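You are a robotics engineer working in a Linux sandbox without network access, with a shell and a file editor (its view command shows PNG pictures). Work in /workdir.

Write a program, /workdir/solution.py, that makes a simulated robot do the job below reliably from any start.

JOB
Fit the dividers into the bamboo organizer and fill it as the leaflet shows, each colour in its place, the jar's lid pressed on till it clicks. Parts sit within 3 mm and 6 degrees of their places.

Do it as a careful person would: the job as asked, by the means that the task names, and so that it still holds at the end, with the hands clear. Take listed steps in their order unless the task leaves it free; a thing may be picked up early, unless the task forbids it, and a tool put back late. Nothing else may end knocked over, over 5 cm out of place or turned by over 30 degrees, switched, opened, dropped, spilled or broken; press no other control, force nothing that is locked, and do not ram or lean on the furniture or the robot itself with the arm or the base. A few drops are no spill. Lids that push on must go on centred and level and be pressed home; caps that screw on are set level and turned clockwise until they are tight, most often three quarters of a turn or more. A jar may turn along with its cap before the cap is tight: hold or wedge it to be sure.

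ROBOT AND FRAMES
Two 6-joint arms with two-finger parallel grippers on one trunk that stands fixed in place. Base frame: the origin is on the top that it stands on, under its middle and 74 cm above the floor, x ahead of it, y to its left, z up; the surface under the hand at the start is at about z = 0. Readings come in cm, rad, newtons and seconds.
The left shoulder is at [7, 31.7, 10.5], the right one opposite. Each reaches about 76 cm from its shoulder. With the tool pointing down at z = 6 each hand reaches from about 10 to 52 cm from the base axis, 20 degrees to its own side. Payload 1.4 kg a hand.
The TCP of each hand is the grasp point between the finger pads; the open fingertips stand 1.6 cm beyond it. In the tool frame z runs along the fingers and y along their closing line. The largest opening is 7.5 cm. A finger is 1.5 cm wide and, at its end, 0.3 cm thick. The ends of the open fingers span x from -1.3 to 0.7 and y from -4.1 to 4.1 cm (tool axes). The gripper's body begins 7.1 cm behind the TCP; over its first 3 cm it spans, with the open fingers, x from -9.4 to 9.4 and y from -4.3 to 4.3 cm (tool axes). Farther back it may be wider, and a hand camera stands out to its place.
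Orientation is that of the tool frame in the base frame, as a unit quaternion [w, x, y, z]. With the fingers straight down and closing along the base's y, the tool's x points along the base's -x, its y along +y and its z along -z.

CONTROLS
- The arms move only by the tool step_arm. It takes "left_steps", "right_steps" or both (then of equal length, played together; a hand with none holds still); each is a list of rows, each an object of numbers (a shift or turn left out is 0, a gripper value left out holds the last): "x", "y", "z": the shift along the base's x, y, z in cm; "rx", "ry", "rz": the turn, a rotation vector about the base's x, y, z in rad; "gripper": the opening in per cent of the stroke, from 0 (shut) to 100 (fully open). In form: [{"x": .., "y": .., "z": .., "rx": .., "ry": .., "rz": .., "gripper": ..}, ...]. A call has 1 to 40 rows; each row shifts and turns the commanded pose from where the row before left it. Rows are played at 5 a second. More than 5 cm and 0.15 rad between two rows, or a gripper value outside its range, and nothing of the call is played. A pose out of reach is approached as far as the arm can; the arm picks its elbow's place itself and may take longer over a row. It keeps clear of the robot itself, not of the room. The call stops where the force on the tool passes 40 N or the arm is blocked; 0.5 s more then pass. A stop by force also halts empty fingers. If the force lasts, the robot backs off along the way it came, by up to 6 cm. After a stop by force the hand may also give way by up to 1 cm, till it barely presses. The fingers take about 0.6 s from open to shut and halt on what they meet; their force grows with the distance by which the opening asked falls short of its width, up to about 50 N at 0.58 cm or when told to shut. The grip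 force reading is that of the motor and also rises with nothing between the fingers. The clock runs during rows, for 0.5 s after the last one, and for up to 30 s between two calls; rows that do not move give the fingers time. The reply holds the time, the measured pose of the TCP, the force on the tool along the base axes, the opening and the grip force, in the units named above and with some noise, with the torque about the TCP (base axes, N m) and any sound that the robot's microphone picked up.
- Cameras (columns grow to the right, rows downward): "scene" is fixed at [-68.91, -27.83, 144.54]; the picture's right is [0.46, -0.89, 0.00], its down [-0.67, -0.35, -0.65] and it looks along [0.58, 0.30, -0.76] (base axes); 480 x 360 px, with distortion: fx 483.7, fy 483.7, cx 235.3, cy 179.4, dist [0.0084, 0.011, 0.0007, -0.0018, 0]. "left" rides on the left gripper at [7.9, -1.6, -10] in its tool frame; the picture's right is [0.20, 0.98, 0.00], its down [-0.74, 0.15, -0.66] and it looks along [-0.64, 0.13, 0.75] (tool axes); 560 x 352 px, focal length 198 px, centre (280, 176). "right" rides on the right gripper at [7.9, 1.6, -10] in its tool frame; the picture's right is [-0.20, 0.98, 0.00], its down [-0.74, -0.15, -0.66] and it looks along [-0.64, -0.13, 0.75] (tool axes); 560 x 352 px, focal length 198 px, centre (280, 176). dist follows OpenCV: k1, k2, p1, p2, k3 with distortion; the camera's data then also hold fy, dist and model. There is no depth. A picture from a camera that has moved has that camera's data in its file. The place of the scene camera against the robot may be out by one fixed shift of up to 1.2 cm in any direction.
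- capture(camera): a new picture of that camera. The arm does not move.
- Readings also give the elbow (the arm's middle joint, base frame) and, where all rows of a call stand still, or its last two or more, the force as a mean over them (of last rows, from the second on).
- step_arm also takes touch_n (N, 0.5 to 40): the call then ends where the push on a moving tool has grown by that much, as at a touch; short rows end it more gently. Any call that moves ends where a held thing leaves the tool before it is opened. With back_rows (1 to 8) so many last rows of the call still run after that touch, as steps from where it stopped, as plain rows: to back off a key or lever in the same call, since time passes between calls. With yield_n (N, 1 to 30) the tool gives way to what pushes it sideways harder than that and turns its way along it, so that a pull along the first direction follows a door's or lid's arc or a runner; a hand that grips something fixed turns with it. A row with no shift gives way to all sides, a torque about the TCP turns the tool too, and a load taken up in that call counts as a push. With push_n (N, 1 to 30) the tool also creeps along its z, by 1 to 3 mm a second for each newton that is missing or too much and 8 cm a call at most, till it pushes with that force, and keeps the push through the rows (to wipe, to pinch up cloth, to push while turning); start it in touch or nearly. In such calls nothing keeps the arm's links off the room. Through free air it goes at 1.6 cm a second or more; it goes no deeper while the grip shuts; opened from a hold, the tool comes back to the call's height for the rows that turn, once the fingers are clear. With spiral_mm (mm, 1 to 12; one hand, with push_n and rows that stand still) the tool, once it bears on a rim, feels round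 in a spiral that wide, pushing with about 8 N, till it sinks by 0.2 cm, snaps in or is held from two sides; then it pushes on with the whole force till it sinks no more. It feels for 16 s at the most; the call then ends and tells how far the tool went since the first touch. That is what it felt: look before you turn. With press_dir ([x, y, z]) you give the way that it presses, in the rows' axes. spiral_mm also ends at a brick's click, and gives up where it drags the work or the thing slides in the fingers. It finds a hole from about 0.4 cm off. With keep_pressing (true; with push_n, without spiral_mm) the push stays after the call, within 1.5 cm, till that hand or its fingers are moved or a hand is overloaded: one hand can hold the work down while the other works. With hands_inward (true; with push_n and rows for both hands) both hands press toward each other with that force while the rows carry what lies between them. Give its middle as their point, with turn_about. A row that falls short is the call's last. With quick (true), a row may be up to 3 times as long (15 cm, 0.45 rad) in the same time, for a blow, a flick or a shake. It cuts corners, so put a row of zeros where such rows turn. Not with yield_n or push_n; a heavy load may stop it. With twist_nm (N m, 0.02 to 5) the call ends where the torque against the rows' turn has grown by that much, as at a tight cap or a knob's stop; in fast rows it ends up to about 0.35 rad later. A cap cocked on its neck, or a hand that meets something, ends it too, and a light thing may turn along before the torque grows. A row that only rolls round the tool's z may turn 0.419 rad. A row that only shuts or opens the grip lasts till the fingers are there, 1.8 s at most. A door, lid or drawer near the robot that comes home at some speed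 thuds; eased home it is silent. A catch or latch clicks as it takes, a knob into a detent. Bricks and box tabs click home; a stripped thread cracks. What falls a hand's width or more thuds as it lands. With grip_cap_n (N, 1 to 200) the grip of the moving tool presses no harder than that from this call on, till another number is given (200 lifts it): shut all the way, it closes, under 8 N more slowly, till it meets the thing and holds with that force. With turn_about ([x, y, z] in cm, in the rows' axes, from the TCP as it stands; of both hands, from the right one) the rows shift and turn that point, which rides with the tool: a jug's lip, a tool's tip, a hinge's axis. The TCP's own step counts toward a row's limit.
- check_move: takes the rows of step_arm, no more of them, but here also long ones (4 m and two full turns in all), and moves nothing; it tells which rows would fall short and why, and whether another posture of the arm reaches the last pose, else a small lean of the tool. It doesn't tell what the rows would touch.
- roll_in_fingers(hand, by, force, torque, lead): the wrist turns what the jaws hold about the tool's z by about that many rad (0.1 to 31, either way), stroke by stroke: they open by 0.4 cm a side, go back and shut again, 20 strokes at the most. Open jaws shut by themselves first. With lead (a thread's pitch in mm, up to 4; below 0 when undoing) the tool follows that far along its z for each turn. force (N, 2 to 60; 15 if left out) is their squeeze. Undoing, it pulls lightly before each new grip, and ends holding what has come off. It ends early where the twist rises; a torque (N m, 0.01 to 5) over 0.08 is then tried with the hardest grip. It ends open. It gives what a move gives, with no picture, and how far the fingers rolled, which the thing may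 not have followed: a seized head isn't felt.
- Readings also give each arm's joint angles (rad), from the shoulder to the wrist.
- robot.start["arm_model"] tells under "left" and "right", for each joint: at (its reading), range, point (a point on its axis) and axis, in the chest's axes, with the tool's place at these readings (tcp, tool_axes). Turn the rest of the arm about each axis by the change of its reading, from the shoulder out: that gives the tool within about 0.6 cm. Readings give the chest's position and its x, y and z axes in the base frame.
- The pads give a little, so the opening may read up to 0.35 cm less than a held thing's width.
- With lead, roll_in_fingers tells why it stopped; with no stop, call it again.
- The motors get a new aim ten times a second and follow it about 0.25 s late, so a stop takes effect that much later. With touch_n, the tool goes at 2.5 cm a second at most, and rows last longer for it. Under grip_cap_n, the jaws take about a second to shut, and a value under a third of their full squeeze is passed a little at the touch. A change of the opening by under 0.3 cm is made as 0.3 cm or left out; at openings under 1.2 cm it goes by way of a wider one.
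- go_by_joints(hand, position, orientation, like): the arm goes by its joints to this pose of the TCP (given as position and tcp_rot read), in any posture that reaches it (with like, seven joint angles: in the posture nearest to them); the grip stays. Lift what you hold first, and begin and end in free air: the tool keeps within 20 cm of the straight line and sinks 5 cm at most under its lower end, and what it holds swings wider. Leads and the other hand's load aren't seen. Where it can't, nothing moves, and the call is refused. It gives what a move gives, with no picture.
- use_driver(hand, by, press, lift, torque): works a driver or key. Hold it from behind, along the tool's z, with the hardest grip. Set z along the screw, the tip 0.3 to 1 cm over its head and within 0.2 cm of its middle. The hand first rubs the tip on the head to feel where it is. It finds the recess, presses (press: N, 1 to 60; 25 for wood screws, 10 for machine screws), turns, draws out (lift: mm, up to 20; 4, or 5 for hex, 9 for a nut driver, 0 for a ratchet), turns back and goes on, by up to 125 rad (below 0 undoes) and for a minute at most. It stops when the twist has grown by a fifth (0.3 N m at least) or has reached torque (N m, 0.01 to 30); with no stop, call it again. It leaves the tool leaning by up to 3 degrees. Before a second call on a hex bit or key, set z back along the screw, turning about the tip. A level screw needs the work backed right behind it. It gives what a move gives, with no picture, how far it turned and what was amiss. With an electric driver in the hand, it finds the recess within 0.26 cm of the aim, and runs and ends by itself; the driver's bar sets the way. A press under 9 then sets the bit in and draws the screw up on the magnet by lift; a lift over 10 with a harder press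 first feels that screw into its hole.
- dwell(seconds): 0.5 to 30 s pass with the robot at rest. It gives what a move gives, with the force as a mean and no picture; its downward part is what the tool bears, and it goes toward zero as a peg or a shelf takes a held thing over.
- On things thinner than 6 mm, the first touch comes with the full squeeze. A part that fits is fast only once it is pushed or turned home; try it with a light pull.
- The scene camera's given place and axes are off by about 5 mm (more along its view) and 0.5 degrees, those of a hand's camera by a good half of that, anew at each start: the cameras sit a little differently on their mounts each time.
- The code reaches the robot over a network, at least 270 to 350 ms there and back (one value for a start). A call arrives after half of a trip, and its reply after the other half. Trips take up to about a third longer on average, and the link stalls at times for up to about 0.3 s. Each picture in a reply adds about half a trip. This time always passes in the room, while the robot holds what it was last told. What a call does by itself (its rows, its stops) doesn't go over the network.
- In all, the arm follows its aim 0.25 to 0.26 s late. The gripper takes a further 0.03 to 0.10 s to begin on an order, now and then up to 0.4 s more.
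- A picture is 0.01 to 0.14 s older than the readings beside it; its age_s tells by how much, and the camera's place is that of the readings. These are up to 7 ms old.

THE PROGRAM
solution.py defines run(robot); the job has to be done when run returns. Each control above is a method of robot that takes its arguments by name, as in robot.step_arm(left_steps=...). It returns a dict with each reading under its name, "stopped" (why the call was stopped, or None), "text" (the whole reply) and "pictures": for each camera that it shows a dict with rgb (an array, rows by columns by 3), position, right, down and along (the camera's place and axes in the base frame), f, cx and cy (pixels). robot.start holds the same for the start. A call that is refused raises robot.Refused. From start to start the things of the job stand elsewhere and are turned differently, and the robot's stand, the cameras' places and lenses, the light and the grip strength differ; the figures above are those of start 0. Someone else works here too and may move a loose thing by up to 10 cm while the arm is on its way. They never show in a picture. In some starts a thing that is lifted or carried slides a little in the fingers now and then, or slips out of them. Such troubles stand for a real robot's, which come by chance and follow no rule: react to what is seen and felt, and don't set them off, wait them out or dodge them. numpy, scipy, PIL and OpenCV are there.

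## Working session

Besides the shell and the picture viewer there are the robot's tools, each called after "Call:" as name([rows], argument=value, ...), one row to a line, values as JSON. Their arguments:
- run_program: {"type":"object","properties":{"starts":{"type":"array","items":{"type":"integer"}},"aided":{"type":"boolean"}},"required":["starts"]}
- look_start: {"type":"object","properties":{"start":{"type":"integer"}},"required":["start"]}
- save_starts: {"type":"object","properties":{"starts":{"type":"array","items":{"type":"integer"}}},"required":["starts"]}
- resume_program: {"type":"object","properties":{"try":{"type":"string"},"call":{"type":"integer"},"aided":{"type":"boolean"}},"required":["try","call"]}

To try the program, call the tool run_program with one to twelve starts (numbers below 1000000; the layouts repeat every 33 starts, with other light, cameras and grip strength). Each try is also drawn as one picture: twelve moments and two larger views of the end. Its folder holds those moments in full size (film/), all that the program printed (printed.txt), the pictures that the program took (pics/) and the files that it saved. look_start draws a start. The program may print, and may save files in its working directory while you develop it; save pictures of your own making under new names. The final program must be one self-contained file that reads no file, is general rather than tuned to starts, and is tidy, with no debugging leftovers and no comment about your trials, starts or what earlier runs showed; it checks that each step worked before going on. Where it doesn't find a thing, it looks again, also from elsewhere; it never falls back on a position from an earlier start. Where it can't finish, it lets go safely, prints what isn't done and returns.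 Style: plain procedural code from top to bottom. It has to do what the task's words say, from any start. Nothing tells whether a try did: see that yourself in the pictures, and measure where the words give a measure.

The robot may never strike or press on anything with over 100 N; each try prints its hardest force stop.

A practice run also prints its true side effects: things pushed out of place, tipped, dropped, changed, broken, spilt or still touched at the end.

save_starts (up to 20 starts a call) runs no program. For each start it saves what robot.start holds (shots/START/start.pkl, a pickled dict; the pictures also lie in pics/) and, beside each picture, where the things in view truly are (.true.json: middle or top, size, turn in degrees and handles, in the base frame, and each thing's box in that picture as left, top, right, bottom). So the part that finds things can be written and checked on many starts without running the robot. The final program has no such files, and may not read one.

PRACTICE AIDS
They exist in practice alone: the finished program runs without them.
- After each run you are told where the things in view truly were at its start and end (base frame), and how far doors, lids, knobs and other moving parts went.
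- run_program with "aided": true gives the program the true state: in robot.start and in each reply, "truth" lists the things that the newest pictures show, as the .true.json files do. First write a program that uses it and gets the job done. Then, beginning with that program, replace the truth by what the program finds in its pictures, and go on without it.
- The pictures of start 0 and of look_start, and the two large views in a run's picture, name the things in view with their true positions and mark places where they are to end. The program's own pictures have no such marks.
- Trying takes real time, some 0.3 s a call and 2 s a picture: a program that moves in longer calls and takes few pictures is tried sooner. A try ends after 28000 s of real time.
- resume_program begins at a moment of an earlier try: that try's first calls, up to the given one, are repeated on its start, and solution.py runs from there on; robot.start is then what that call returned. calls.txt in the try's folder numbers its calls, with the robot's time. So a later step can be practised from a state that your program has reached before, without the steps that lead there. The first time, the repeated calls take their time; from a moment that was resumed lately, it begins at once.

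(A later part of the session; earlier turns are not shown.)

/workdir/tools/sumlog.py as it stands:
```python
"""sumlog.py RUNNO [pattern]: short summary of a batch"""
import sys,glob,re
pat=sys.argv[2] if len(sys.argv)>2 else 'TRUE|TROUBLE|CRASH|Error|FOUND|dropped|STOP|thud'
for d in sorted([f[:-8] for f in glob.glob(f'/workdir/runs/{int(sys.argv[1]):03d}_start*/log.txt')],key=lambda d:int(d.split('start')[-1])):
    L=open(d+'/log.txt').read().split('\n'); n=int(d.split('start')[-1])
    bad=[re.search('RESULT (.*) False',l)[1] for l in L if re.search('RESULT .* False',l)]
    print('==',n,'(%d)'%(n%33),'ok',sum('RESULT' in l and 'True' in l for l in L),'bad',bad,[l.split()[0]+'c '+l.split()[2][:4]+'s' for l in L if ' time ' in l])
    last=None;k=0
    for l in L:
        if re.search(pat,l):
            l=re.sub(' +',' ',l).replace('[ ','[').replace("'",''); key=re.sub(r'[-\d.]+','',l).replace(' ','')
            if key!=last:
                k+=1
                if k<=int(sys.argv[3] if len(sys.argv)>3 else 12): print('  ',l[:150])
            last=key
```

Call:
run_program(starts=[76,75,80,74,82,50], aided=true)

```text
start 76: the program ran to its end; ended at 1257 s after 841 calls; force stops 0; side effects: none; picture: runs/031_start76/film.png
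truly, at the start (base frame, cm): bamboo organizer middle [51.9, 3.7, 2.3], turned 174.0 degrees; long divider middle [76.3, 6.9, 2.5], turned 180.0 degrees; long divider middle [76.4, 10.3, 2.5], turned 180.0 degrees; cross divider middle [76.4, 13.7, 2.5], turned 180.0 degrees; cross divider middle [76.4, 17.1, 2.5], turned 180.0 degrees; short divider middle [76.5, 20.5, 2.5], turned 180.0 degrees; red nail polish middle [32.8, 17.7, 4.0], turned -166.0 degrees; teal nail polish middle [29.5, 9.0, 4.0], turned 156.0 degrees; yellow nail polish middle [19.8, 21.0, 4.0], turned -173.0 degrees; lipstick stand middle [31.0, -1.1, 2.7], turned -172.0 degrees; pink lipstick middle [33.1, -7.1, 3.6], turned -174.0 degrees; orange lipstick middle [35.5, 11.4, 3.6], turned -170.0 degrees; purple lipstick middle [24.2, 11.5, 3.6], turned -160.0 degrees; cotton swab jar middle [16.3, 3.3, 3.5], turned 168.0 degrees; jar lid middle [21.2, -11.0, 0.7], turned -147.0 degrees; leaflet middle [60.9, -16.1, 13.3], turned 174.0 degrees
truly, at the end (base frame, cm): bamboo organizer middle [39.8, 26.7, 2.3], turned 129.0 degrees; long divider middle [38.7, 25.8, 2.5], turned 129.0 degrees; long divider middle [42.1, 28.6, 2.5], turned 129.0 degrees; cross divider middle [40.7, 25.6, 2.5], turned -141.0 degrees; cross divider middle [43.4, 22.2, 2.5], turned -141.0 degrees; short divider middle [35.1, 28.6, 2.5], turned -141.0 degrees; red nail polish middle [48.8, 23.8, 4.5], turned -149.0 degrees; teal nail polish middle [46.1, 27.3, 4.5], turned -178.0 degrees; yellow nail polish middle [45.5, 20.9, 4.5], turned -167.0 degrees; blue nail polish middle [42.8, 24.4, 4.5], turned 147.0 degrees; lipstick stand middle [41.0, 33.5, 3.2], turned 129.0 degrees; pink lipstick middle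 [43.0, 30.9, 6.9], turned -159.0 degrees; orange lipstick middle [41.1, 33.5, 6.9], turned -171.0 degrees; purple lipstick middle [39.0, 36.1, 6.9], turned -161.0 degrees; cotton swab jar middle [31.9, 29.7, 4.0], turned 162.0 degrees; jar lid middle [31.9, 29.7, 7.4], turned -122.0 degrees
All parts are in place.

start 75: the program ran to its end; ended at 1588 s after 1040 calls; force stops 0; side effects: none; picture: runs/031_start75/film.png
truly, at the start (base frame, cm): bamboo organizer middle [39.3, 23.9, 2.3], turned -139.0 degrees; long divider middle [61.1, 37.4, 2.5], turned -114.0 degrees; long divider middle [58.0, 38.8, 2.5], turned -114.0 degrees; cross divider middle [54.9, 40.2, 2.5], turned -114.0 degrees; cross divider middle [51.8, 41.6, 2.5], turned -114.0 degrees; short divider middle [48.7, 43.0, 2.5], turned -114.0 degrees; red nail polish middle [23.7, 29.4, 4.0], turned -125.0 degrees; teal nail polish middle [17.9, 18.0, 4.0], turned -123.0 degrees; yellow nail polish middle [6.2, 15.4, 4.0], turned -135.0 degrees; blue nail polish middle [16.4, 10.1, 4.0], turned -118.0 degrees; lipstick stand middle [29.9, 4.8, 2.7], turned -154.0 degrees; pink lipstick middle [23.0, 13.2, 3.6], turned -125.0 degrees; orange lipstick middle [24.6, 8.7, 3.6], turned -133.0 degrees; purple lipstick middle [13.8, 15.1, 3.6], turned -152.0 degrees; cotton swab jar middle [15.5, -2.6, 3.5], turned -158.0 degrees; jar lid middle [35.2, -10.9, 0.7], turned -101.0 degrees
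truly, at the end (base frame, cm): bamboo organizer middle [37.1, 24.8, 2.3], turned 154.0 degrees; long divider middle [36.6, 23.5, 2.5], turned 155.0 degrees; long divider middle [38.5, 27.5, 2.5], turned 155.0 degrees; cross divider middle [38.4, 24.2, 2.5], turned -116.0 degrees; cross divider middle [42.4, 22.3, 2.5], turned -116.0 degrees; short divider middle [32.2, 24.5, 2.5], turned -116.0 degrees; red nail polish middle [46.6, 25.9, 4.5], turned -138.0 degrees; teal nail polish middle [42.5, 27.9, 4.5], turned -110.0 degrees; yellow nail polish middle [44.8, 22.0, 4.5], turned -98.0 degrees; blue nail polish middle [40.7, 23.9, 4.5], turned -78.0 degrees; lipstick stand middle [35.3, 31.5, 3.2], turned 155.0 degrees; pink lipstick middle [38.3, 30.1, 6.9], turned -120.0 degrees; orange lipstick middle [35.2, 31.5, 6.9], turned -96.0 degrees; purple lipstick middle [32.2, 32.8, 6.9], turned -155.0 degrees; cotton swab jar middle [28.6, 24.0, 4.0], turned 74.0 degrees; jar lid middle [28.6, 24.0, 7.4], turned -83.0 degrees
All parts are in place.

start 80: the program ran to its end; ended at 1294 s after 879 calls; force stops 0; side effects: none; picture: runs/031_start80/film.png
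truly, at the start (base frame, cm): bamboo organizer middle [45.8, 4.0, 2.3], turned 175.0 degrees; long divider middle [76.9, -2.7, 2.5], turned -164.0 degrees; long divider middle [76.0, 0.5, 2.5], turned -164.0 degrees; cross divider middle [75.1, 3.8, 2.5], turned -164.0 degrees; cross divider middle [74.1, 7.1, 2.5], turned -164.0 degrees; short divider middle [73.2, 10.4, 2.5], turned -164.0 degrees; red nail polish middle [32.1, 26.5, 4.0], turned -171.0 degrees; teal nail polish middle [30.4, 16.9, 4.0], turned 179.0 degrees; yellow nail polish middle [21.6, 19.3, 4.0], turned 179.0 degrees; blue nail polish middle [15.5, 18.0, 4.0], turned -168.0 degrees; lipstick stand middle [25.7, -0.6, 2.7], turned -172.0 degrees; pink lipstick middle [41.6, 18.1, 3.6], turned 172.0 degrees; orange lipstick middle [36.1, 20.0, 3.6], turned 159.0 degrees; purple lipstick middle [23.6, 13.1, 3.6], turned -142.0 degrees; cotton swab jar middle [9.8, 8.9, 3.5], turned -176.0 degrees; jar lid middle [17.3, 9.9, 0.7], turned 168.0 degrees
truly, at the end (base frame, cm): bamboo organizer middle [39.4, 2.6, 2.3], turned 117.0 degrees; long divider middle [38.1, 2.0, 2.5], turned 117.0 degrees; long divider middle [42.0, 4.0, 2.5], turned 117.0 degrees; cross divider middle [40.0, 1.3, 2.5], turned -152.0 degrees; cross divider middle [42.0, -2.5, 2.5], turned -153.0 degrees; short divider middle [35.1, 5.4, 2.5], turned -152.0 degrees; red nail polish middle [47.8, -2.2, 4.5], turned 146.0 degrees; teal nail polish middle [45.6, 1.9, 4.5], turned -163.0 degrees; yellow nail polish middle [43.8, -4.2, 4.5], turned 135.0 degrees; blue nail polish middle [41.8, -0.2, 4.5], turned -172.0 degrees; lipstick stand middle [42.0, 9.0, 3.2], turned 117.0 degrees; pink lipstick middle [43.5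, 6.0, 6.9], turned -176.0 degrees; orange lipstick middle [42.0, 9.0, 6.9], turned 135.0 degrees; purple lipstick middle [40.4, 12.0, 6.9], turned 173.0 degrees; cotton swab jar middle [32.1, 7.1, 4.0], turned -178.0 degrees; jar lid middle [32.1, 7.1, 7.4], turned -179.0 degrees
All parts are in place.

start 74: the program ran to its end; ended at 1646 s after 1110 calls; force stops 0; side effects: none; picture: runs/031_start74/film.png
truly, at the start (base frame, cm): bamboo organizer middle [50.4, 4.0, 2.3], turned -164.0 degrees; long divider middle [75.4, -7.0, 2.5], turned 174.0 degrees; long divider middle [75.8, -3.6, 2.5], turned 174.0 degrees; cross divider middle [76.1, -0.2, 2.5], turned 174.0 degrees; cross divider middle [76.5, 3.2, 2.5], turned 174.0 degrees; short divider middle [76.8, 6.6, 2.5], turned 174.0 degrees; red nail polish middle [38.8, 21.7, 4.0], turned 172.0 degrees; teal nail polish middle [33.0, 16.6, 4.0], turned 155.0 degrees; yellow nail polish middle [26.1, -1.2, 4.0], turned -179.0 degrees; blue nail polish middle [21.2, 19.0, 4.0], turned 175.0 degrees; lipstick stand middle [30.1, -7.8, 2.7], turned 165.0 degrees; pink lipstick middle [33.4, 11.4, 3.6], turned -173.0 degrees; orange lipstick middle [28.9, 3.3, 3.6], turned -180.0 degrees; purple lipstick middle [25.5, 12.6, 3.6], turned 156.0 degrees; cotton swab jar middle [10.9, 3.5, 3.5], turned -177.0 degrees; jar lid middle [19.2, -10.3, 0.7], turned 178.0 degrees
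truly, at the end (base frame, cm): bamboo organizer middle [52.5, 19.4, 2.3], turned 118.0 degrees; long divider middle [51.3, 18.7, 2.5], turned 118.0 degrees; long divider middle [55.1, 20.8, 2.5], turned 118.0 degrees; cross divider middle [53.2, 18.1, 2.5], turned -152.0 degrees; cross divider middle [55.2, 14.3, 2.5], turned -151.0 degrees; short divider middle [48.3, 22.2, 2.5], turned -151.0 degrees; red nail polish middle [60.9, 14.9, 4.5], turned 165.0 degrees; teal nail polish middle [58.7, 18.8, 4.5], turned 144.0 degrees; yellow nail polish middle [57.0, 12.8, 4.5], turned -128.0 degrees; blue nail polish middle [54.9, 16.6, 4.5], turned 174.0 degrees; lipstick stand middle [54.8, 25.8, 3.2], turned 119.0 degrees; pink lipstick middle [56.5, 22.9, 6.9], turned -137.0 degrees; orange lipstick middle [54.7, 25.9, 6.9], turned 151.0 degrees; purple lipstick middle [53.2, 28.9, 6.9], turned 137.0 degrees; cotton swab jar middle [45.1, 23.8, 4.0], turned -83.0 degrees; jar lid middle [45.1, 23.8, 7.4], turned -137.0 degrees
All parts are in place.

start 82: the program ran to its end; ended at 1569 s after 1062 calls; force stops 0; side effects: none; picture: runs/031_start82/film.png
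truly, at the start (base frame, cm): bamboo organizer middle [51.0, 6.4, 2.3], turned 176.0 degrees; long divider middle [77.0, 0.6, 2.5], turned -170.0 degrees; long divider middle [76.4, 3.9, 2.5], turned -170.0 degrees; cross divider middle [75.8, 7.3, 2.5], turned -170.0 degrees; cross divider middle [75.2, 10.6, 2.5], turned -170.0 degrees; short divider middle [74.5, 14.0, 2.5], turned -170.0 degrees; red nail polish middle [37.7, 19.2, 4.0], turned 143.0 degrees; teal nail polish middle [29.9, 19.9, 4.0], turned 162.0 degrees; yellow nail polish middle [24.4, 12.6, 4.0], turned 179.0 degrees; blue nail polish middle [13.9, 10.7, 4.0], turned -179.0 degrees; lipstick stand middle [29.8, -1.8, 2.7], turned 175.0 degrees; pink lipstick middle [35.8, 6.4, 3.6], turned 156.0 degrees; orange lipstick middle [36.3, 12.1, 3.6], turned 168.0 degrees; purple lipstick middle [20.2, 4.5, 3.6], turned 157.0 degrees; cotton swab jar middle [13.3, 2.2, 3.5], turned 164.0 degrees; jar lid middle [20.6, -16.4, 0.7], turned -159.0 degrees
truly, at the end (base frame, cm): bamboo organizer middle [49.1, 24.2, 2.3], turned 138.0 degrees; long divider middle [48.2, 23.1, 2.5], turned 138.0 degrees; long divider middle [51.1, 26.3, 2.5], turned 138.0 degrees; cross divider middle [50.1, 23.1, 2.5], turned -132.0 degrees; cross divider middle [53.4, 20.2, 2.5], turned -132.0 degrees; short divider middle [44.3, 25.3, 2.5], turned -132.0 degrees; red nail polish middle [58.4, 22.7, 4.5], turned 147.0 degrees; teal nail polish middle [55.2, 25.7, 4.5], turned -165.0 degrees; yellow nail polish middle [55.6, 19.4, 4.5], turned -142.0 degrees; blue nail polish middle [52.3, 22.4, 4.5], turned -175.0 degrees; lipstick stand middle [49.2, 30.8, 3.2], turned 138.0 degrees; pink lipstick middle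 [51.8, 28.6, 6.9], turned -167.0 degrees; orange lipstick middle [49.2, 30.9, 6.9], turned 15.0 degrees; purple lipstick middle [46.6, 33.2, 6.9], turned 166.0 degrees; cotton swab jar middle [40.6, 25.8, 4.0], turned 172.0 degrees; jar lid middle [40.6, 25.8, 7.4], turned -136.0 degrees
All parts are in place.

start 50: the program ran to its end; ended at 1373 s after 870 calls; force stops 0; side effects: none; picture: runs/031_start50/film.png
truly, at the start (base frame, cm): bamboo organizer middle [40.0, 23.8, 2.3], turned -120.0 degrees; long divider middle [64.8, 40.6, 2.5], turned -142.0 degrees; long divider middle [62.7, 43.3, 2.5], turned -142.0 degrees; cross divider middle [60.6, 46.0, 2.5], turned -142.0 degrees; cross divider middle [58.5, 48.7, 2.5], turned -142.0 degrees; short divider middle [56.5, 51.4, 2.5], turned -142.0 degrees; red nail polish middle [20.3, 25.3, 4.0], turned -114.0 degrees; teal nail polish middle [13.5, 20.5, 4.0], turned -151.0 degrees; yellow nail polish middle [15.2, 10.1, 4.0], turned -161.0 degrees; blue nail polish middle [1.3, 8.9, 4.0], turned -123.0 degrees; lipstick stand middle [29.6, 5.1, 2.7], turned -120.0 degrees; pink lipstick middle [25.6, 13.3, 3.6], turned -142.0 degrees; orange lipstick middle [19.4, 13.2, 3.6], turned -114.0 degrees; purple lipstick middle [23.4, 8.8, 3.6], turned -136.0 degrees; cotton swab jar middle [16.4, 0.4, 3.5], turned -132.0 degrees; jar lid middle [29.8, -9.3, 0.7], turned -152.0 degrees
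truly, at the end (base frame, cm): bamboo organizer middle [38.5, 24.9, 2.3], turned 156.0 degrees; long divider middle [38.0, 23.6, 2.5], turned 156.0 degrees; long divider middle [39.8, 27.7, 2.5], turned 156.0 degrees; cross divider middle [39.8, 24.4, 2.5], turned -114.0 degrees; cross divider middle [43.9, 22.6, 2.5], turned -114.0 degrees; short divider middle [33.5, 24.4, 2.5], turned -113.0 degrees; red nail polish middle [48.0, 26.5, 4.5], turned -113.0 degrees; teal nail polish middle [43.9, 28.3, 4.5], turned -161.0 degrees; yellow nail polish middle [46.1, 22.3, 4.5], turned -125.0 degrees; blue nail polish middle [42.2, 24.2, 4.5], turned -93.0 degrees; lipstick stand middle [36.5, 31.4, 3.2], turned -23.0 degrees; pink lipstick middle [39.6, 30.0, 6.9], turned -137.0 degrees; orange lipstick middle [36.6, 31.4, 6.9], turned -107.0 degrees; purple lipstick middle [33.5, 32.8, 6.9], turned -141.0 degrees; cotton swab jar middle [30.0, 23.9, 4.0], turned -125.0 degrees; jar lid middle [30.0, 23.9, 7.4], turned -156.0 degrees
All parts are in place.
```

```bash
cd /workdir && python3 tools/sumlog.py 031 'TRUE|TROUBLE|CRASH|Error|FOUND|dropped|STOP|thud|caught|FINAL' 30 | cut -c1-200; cd tools; export OMP_NUM_THREADS=1; python3 acc.py 031; for d in ../runs/031*; do grep -c 'closed' $d/log.txt; done
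```

```text
== 50 (17) ok 17 bad [] ['869c 1097s']
    43 TRUE moved bamboo organizer [40. 23.8 2.3] -> [46.9 23.8 2.3] tilt 0
    43 FOUND organizer [39.82 24.13 0. ] -> [46.8 24.14 -0. ]
    43 TROUBLE arrange the organizer is not where it was at [arrange, drag, close_on]
    60 TRUE moved bamboo organizer [46.9 23.8 2.3] -> [38.6 24.8 2.3] tilt 0
    869 FINAL
== 74 (8) ok 17 bad [] ['1109c 1291s']
    52 TRUE moved bamboo organizer [50.4 4. 2.3] -> [55.1 14.8 2.3] tilt 0
    90 TRUE moved lipstick stand [30.1 -7.8 2.7] -> [28.6 -7.8 2.7] tilt 0
    478 TRUE inhand teal polish [-0.38 0.45 0.42] tilt 1 (1) op 1.67
    853 TROUBLE stand there is no free way at [centre, grasp, close_on, travel]
   1109 FINAL sta:0.24/0.0/0 pin:0.21/0.0/0 ora:0.37/0.0/0 pur:0.29/0.0/0
== 75 (9) ok 17 bad [] ['1039c 1333s']
    51 TRUE moved bamboo organizer [39.3 23.9 2.3] -> [37.2 25.1 2.3] tilt 0
    128 caught first long divider [-0.54 -0.13 3.18 0. 0.09 0. ] None
    146 TRUE inhand first long divider [-0.34 -0.88 -0. ] tilt 5 (4) op 0.3
    146 caught first long divider [-0.16 -0.05 3.24 -0. 0.1 0.01] None
    167 TRUE inhand first long divider [-0.14 -1. -0.04] tilt 7 (6) op 0.3
    167 caught first long divider [-0.01 -0.09 2.96 0. 0.12 0.01] None
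    233 caught second long divider [-0.51 -0.19 3.45 0.01 0.09 0.01] None
    389 caught short divider [-0.06 0.1 4.07 0. 0.07 0. ] None
    791 TROUBLE stand there is no free way at [centre, grasp, close_on, travel]
    836 TRUE moved cotton swab jar [15.5 -2.6 3.5] -> [7.6 -5.1 3.5] tilt 0
    836 FOUND jar [16.07 -1.74 -0. ] -> [8.04 -4.32 -0. ]
    836 TROUBLE jar the jar is not where it was at [pick_up, grasp, close_on]
    955 TRUE inhand lid [-0.27 -1.18 -0.36] tilt 3 (3) op 5.07
   1039 FINAL pin:0.26/0.0/0 ora:0.25/0.0/0 pur:0.19/0.0/0
== 76 (10) ok 17 bad [] ['840c 1018s']
    56 TRUE moved bamboo organizer [51.9 3.7 2.3] -> [40.4 26.5 2.3] tilt 0
    840 FINAL pin:0.26/0.0/0
== 80 (14) ok 17 bad [] ['878c 1112s']
    27 FOUND organizer [54.37 1.9 0. ] -> [45.45 2.99 0. ]
    52 TRUE moved bamboo organizer [45.8 4. 2.3] -> [40.4 2.4 2.3] tilt 0
    52 TRUE moved leaflet [43.5 -19.8 13.3] -> [43. -21.3 13.3] tilt 0
    69 TRUE moved bamboo organizer [40.4 2.4 2.3] -> [39.7 2.5 2.3] tilt 0
    169 caught second long divider [-0.74 -0.35 3.41 -0.01 0.07 -0.01] None
    390 TRUE inhand red polish [0.1 0.69 0.4 ] tilt 3 (3) op 1.66
    467 TRUE inhand teal polish [0.14 0.91 -1.31] tilt 5 (5) op 1.55
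    878 FINAL
== 82 (16) ok 17 bad [] ['1061c 1282s']
    53 TRUE moved bamboo organizer [51. 6.4 2.3] -> [49.2 23.9 2.3] tilt 0
    73 TRUE moved orange lipstick [36.3 12.1 3.6] -> [32.7 13.7 1. ] tilt 90
    115 TRUE inhand first long divider [-0.38 0.91 -0.41] tilt 1 (1) op 0.3
    183 caught second long divider [-0.38 -0.21 3.4 0. 0.08 0.01] None
    772 TRUE moved orange lipstick [38.5 3.5 4.5] -> [38.6 3.6 3.6] tilt 0
    873 TROUBLE stand there is no free way at [centre, grasp, close_on, travel]
   1061 FINAL sta:0.24/0.0/0 pur:0.20/0.0/0
== s/031_start50
red polish     placed true [-0.03 -0.13] est [-0.02 -0.02] | end true [-0.03 -0.13] est [-0.02 -0.02]
teal polish    placed true [ 0.05 -0.1 ] est [ 0.04 -0.06] | end true [ 0.05 -0.1 ] est [ 0.04 -0.06]
yellow polish  placed true [-0.    0.08] est [0.06 0.09] | end true [-0.    0.08] est [0.06 0.09]
blue polish    placed true [-0.06 -0.07] est [-0.05 -0.02] | end true [-0.06 -0.07] est [-0.05 -0.02]
stand          placed true [0.07 0.08] est [0.13 0.08] | end true [0.07 0.08] est [0.13 0.08]
jar            placed true [ 0.06 -0.03] est [ 0.13 -0.  ] | end true [ 0.06 -0.03] est [0.13 0.  ]
== s/031_start74
red polish     placed true [-0.01  0.13] est [-0.02  0.  ] | end true [ 0.08 -0.1 ] est [-0.01  0.  ]
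teal polish    placed true [0.12 0.17] est [0.1  0.17] | end true [0.16 0.01] est [0.1  0.17]
yellow polish  placed true [0.12 0.15] est [0.09 0.07] | end true [ 0.06 -0.07] est [0.09 0.07]
blue polish    placed true [0.06 0.07] est [-0.01  0.07] | end true [ 0. -0.] est [-0.01  0.07]
stand          placed true [0.18 0.13] est [0.16 0.16] | end true [0.17 0.16] est [0.16 0.16]
jar            placed true [0.06 0.07] est [0.07 0.14] | end true [0.15 0.02] est [0.24 0.13]
== s/031_start75
red polish     placed true [-0.06  0.05] est [0.01 0.08] | end true [-0.06  0.05] est [0.01 0.08]
teal polish    placed true [0.11 0.05] est [0.08 0.08] | end true [0.11 0.05] est [0.08 0.08]
yellow polish  placed true [-0.15 -0.06] est [-0.01  0.01] | end true [-0.15 -0.06] est [-0.01  0.01]
blue polish    placed true [-0.03  0.03] est [0.   0.03] | end true [-0.03  0.03] est [0.   0.03]
stand          placed true [-0.07 -0.03] est [ 0.22 -0.05] | end true [ 0.15 -0.03] est [ 0.22 -0.05]
jar            placed true [-0.01  0.05] est [0.05 0.05] | end true [-0.01  0.05] est [0.06 0.09]
== s/031_start76
red polish     placed true [0.15 0.11] est [0.14 0.1 ] | end true [0.08 0.03] est [0.14 0.1 ]
teal polish    placed true [ 0.1  -0.07] est [ 0.06 -0.05] | end true [ 0.1  -0.07] est [ 0.06 -0.05]
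yellow polish  placed true [-0.02 -0.04] est [0.   0.05] | end true [-0.09  0.02] est [0.   0.04]
blue polish    placed true [-0.08 -0.08] est [-0.1  -0.06] | end true [-0.08 -0.08] est [-0.1  -0.06]
stand          placed true [-0.01 -0.03] est [0.16 0.03] | end true [ 0.13 -0.01] est [0.16 0.03]
jar            placed true [-0.07 -0.09] est [ 0.05 -0.12] | end true [ 0.   -0.15] est [ 0.05 -0.12]
== s/031_start80
red polish     placed true [-0.09 -0.11] est [-0.08 -0.04] | end true [-0.09 -0.11] est [-0.08 -0.04]
teal polish    placed true [ 0.16 -0.01] est [0.15 0.06] | end true [ 0.16 -0.01] est [0.16 0.06]
yellow polish  placed true [-0.06 -0.03] est [-0.08 -0.02] | end true [-0.06 -0.03] est [-0.08 -0.02]
blue polish    placed true [-0.07 -0.02] est [-0.06 -0.05] | end true [ 0.02 -0.07] est [-0.07 -0.05]
stand          placed true [0.03 0.02] est [ 0.08 -0.03] | end true [ 0.12 -0.02] est [ 0.08 -0.03]
jar            placed true [-0.11  0.02] est [ 0.01 -0.03] | end true [0.02 0.06] est [ 0.01 -0.03]
== s/031_start82
red polish     placed true [0.15 0.02] est [0.11 0.06] | end true [0.09 0.09] est [0.11 0.06]
teal polish    placed true [ 0.14 -0.07] est [ 0.06 -0.05] | end true [0.07 0.  ] est [ 0.06 -0.04]
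yellow polish  placed true [ 0.02 -0.06] est [ 0.04 -0.05] | end true [-0.04  0.02] est [ 0.04 -0.05]
blue polish    placed true [ 0.08 -0.08] est [ 0.12 -0.1 ] | end true [ 0.02 -0.  ] est [ 0.12 -0.1 ]
stand          placed true [0.08 0.08] est [-0.    0.07] | end true [-0.06  0.23] est [-0.    0.07]
jar            placed true [0.01 0.03] est [0.11 0.12] | end true [0.09 0.1 ] est [0.09 0.18]
21
24
20
18
19
23
```

```bash
cd /workdir && awk '$1>=36 && $1<=100' runs/031_start82/log.txt | cut -c1-170; echo; awk '$1>=36 && $1<=115' runs/031_start74/log.txt | cut -c1-170; echo;  awk '$1>=20 && $1<=100' runs/031_start80/log.txt | cut -c1-170; ls runs/031_start82/film; sed -n 50,76p runs/031_start82/calls.txt | cut -c1-150
```

```text
  36 RESULT survey []
  36 SNAP survey
  36 way organizer 398.24115536137236 r51 az-29 h23 -> r44 az-9 h-35
  36 handle organizer [31.   31.    1.91] [ 3.79 -7.7   3.85] tilt 16
  49 closed organizer 1.0 29.3
  53 TRUE moved bamboo organizer [51.   6.4  2.3] -> [49.2 23.9  2.3] tilt 0
  53 way organizer 0.0 r44 az-9 h-34 -> r44 az-9 h-34
  53 way rack 445.8763622422619 r74 az-19 h28 -> r57 az-30 h-1
  53 handle rack [24.   27.    6.18] [ 6.64 -1.7   4.19] tilt 56
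  69 closed rack 3.21 9.6
  73 TRUE moved orange lipstick [36.3 12.1  3.6] -> [32.7 13.7  1. ] tilt 90
  73 way rack 18.53691259446977 r59 az-29 h3 -> r57 az-31 h3
  73 handle rack [5.   5.   2.83] [ 0.49 -1.7   4.15] tilt 36
  87 closed rack 3.27 9.0
  91 way rack 0.20440896734430813 r57 az-31 h3 -> r57 az-31 h-2
  94 flip [418.73 296.96]
  94 RESULT arranged None
  94 SNAP arranged
  95 grip first long divider cost 1.6 [ 0.46 -0.    3.77] tilt 32

  36 RESULT survey []
  36 SNAP survey
  36 way organizer 435.532088461971 r51 az-31 h46 -> r46 az-14 h-57
  36 handle organizer [30.   39.    1.42] [ 0.46 -7.7   3.74] tilt 32
  48 closed organizer 1.0 31.5
  52 TRUE moved bamboo organizer [50.4  4.   2.3] -> [55.1 14.8  2.3] tilt 0
  52 way organizer 276.76709922085666 r51 az-17 h-37 -> r47 az-13 h-49
  52 handle organizer [9.   9.   0.88] [10.5   0.29  3.85] tilt 16
  66 closed organizer 1.0 31.6
  70 TRUE moved bamboo organizer [55.1 14.8  2.3] -> [52.3 19.3  2.3] tilt 0
  70 way organizer 0.0 r47 az-13 h-48 -> r47 az-13 h-48
  70 way rack 438.02345913202464 r76 az-24 h17 -> r54 az-39 h17
  70 handle rack [18.   37.   18.53] [10.41  5.    4.19] tilt 56
  86 closed rack 3.21 5.3
  90 TRUE moved lipstick stand [30.1 -7.8  2.7] -> [28.6 -7.8  2.7] tilt 0
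  90 way rack 452.05738926939694 r66 az-31 h26 -> r54 az-39 h14
  90 handle rack [21.   21.    4.03] [ 0.64 -1.7   4.19] tilt 56
 105 closed rack 3.02 10.4
 109 way rack 1.0300047617627919 r54 az-39 h16 -> r54 az-39 h10
 112 flip [399.6  273.49]
 112 RESULT arranged None
 112 SNAP arranged
 113 grip first long divider cost 1.5 [ 0.46 -0.    3.77] tilt 32

  27 weak organizer 0.38 len 117
  27 weak organizer 0.50 len 192
  27 weak organizer 0.34 len 150
  27 FOUND organizer [54.37  1.9   0.  ] -> [45.45  2.99  0.  ]
  27 flip [407.82 537.15]
  27 weak organizer 0.00 len 0
  33 flip [615.34 422.39]
  36 RESULT survey []
  36 SNAP survey
  36 way organizer 411.62478224380675 r48 az-34 h29 -> r44 az-40 h-28
  36 handle organizer [21.   21.    0.86] [ 0.29 -7.7   3.85] tilt 16
  48 closed organizer 0.99 31.5
  52 TRUE moved bamboo organizer [45.8  4.   2.3] -> [40.4  2.4  2.3] tilt 0
  52 TRUE moved leaflet [ 43.5 -19.8  13.3] -> [ 43.  -21.3  13.3] tilt 0
  52 way organizer 6.182391976514069 r44 az-40 h-27 -> r43 az-40 h-33
  52 way rack 448.44682459366106 r74 az-22 h37 -> r56 az-19 h8
  52 handle rack [20.   29.   13.53] [ 2.67 -5.2   4.19] tilt 56
  65 closed rack 3.41 5.8
  69 TRUE moved bamboo organizer [40.4  2.4  2.3] -> [39.7  2.5  2.3] tilt 0
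  69 way rack 108.3214617501686 r62 az-20 h22 -> r57 az-19 h4
  69 handle rack [9.   9.   3.21] [ 0.56 -1.7   4.17] tilt 44
  81 closed rack 3.25 7.8
  85 way rack 2.7935869062854364 r57 az-19 h5 -> r57 az-19 h-1
  88 weak rack 0.58 len 669
  88 flip [348.36 257.28]
  88 RESULT arranged None
  88 SNAP arranged
  89 grip first long divider cost 1.7 [ 0.46 -0.    3.77] tilt 32
00_0s.png
01_49s.png
02_97s.png
03_152s.png
04_245s.png
05_378s.png
06_579s.png
07_725s.png
08_898s.png
09_1108s.png
10_1365s.png
11_1569s.png
50 77.1 s step_arm
51 78.7 s step_arm
52 81.0 s step_arm
53 81.3 s capture
54 84.7 s step_arm
55 85.1 s check_move
56 91.1 s step_arm
57 91.4 s capture
58 92.0 s check_move
59 94.0 s step_arm
60 94.3 s capture
61 95.6 s step_arm
62 95.9 s capture
63 97.2 s step_arm
64 98.2 s step_arm
65 99.2 s step_arm
66 100.3 s step_arm
67 102.3 s step_arm
68 102.6 s capture
69 109.5 s step_arm
70 115.6 s step_arm
71 117.2 s step_arm
72 119.4 s step_arm
73 119.7 s capture
74 122.6 s step_arm
75 122.9 s check_move
76 127.1 s step_arm
```

```bash
cd /workdir; wc -l src/*.py main.py; ls runs | tail -12
```

```text
   175 src/a_math.py
   159 src/b_shapes.py
   159 src/c_filter.py
   259 src/d_vision.py
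   325 src/e_seeing.py
   139 src/f_ways.py
   140 src/g_moves.py
   183 src/h_grips.py
   243 src/i_put.py
   219 src/j_drag.py
   287 src/k_fallen.py
    53 src/y_survey.py
   182 src/z_run.py
  2523 main.py
  5046 total
030_start36
030_start38
030_start42
030_start43
030_start47
030_start63
031_start50
031_start74
031_start75
031_start76
031_start80
031_start82
```

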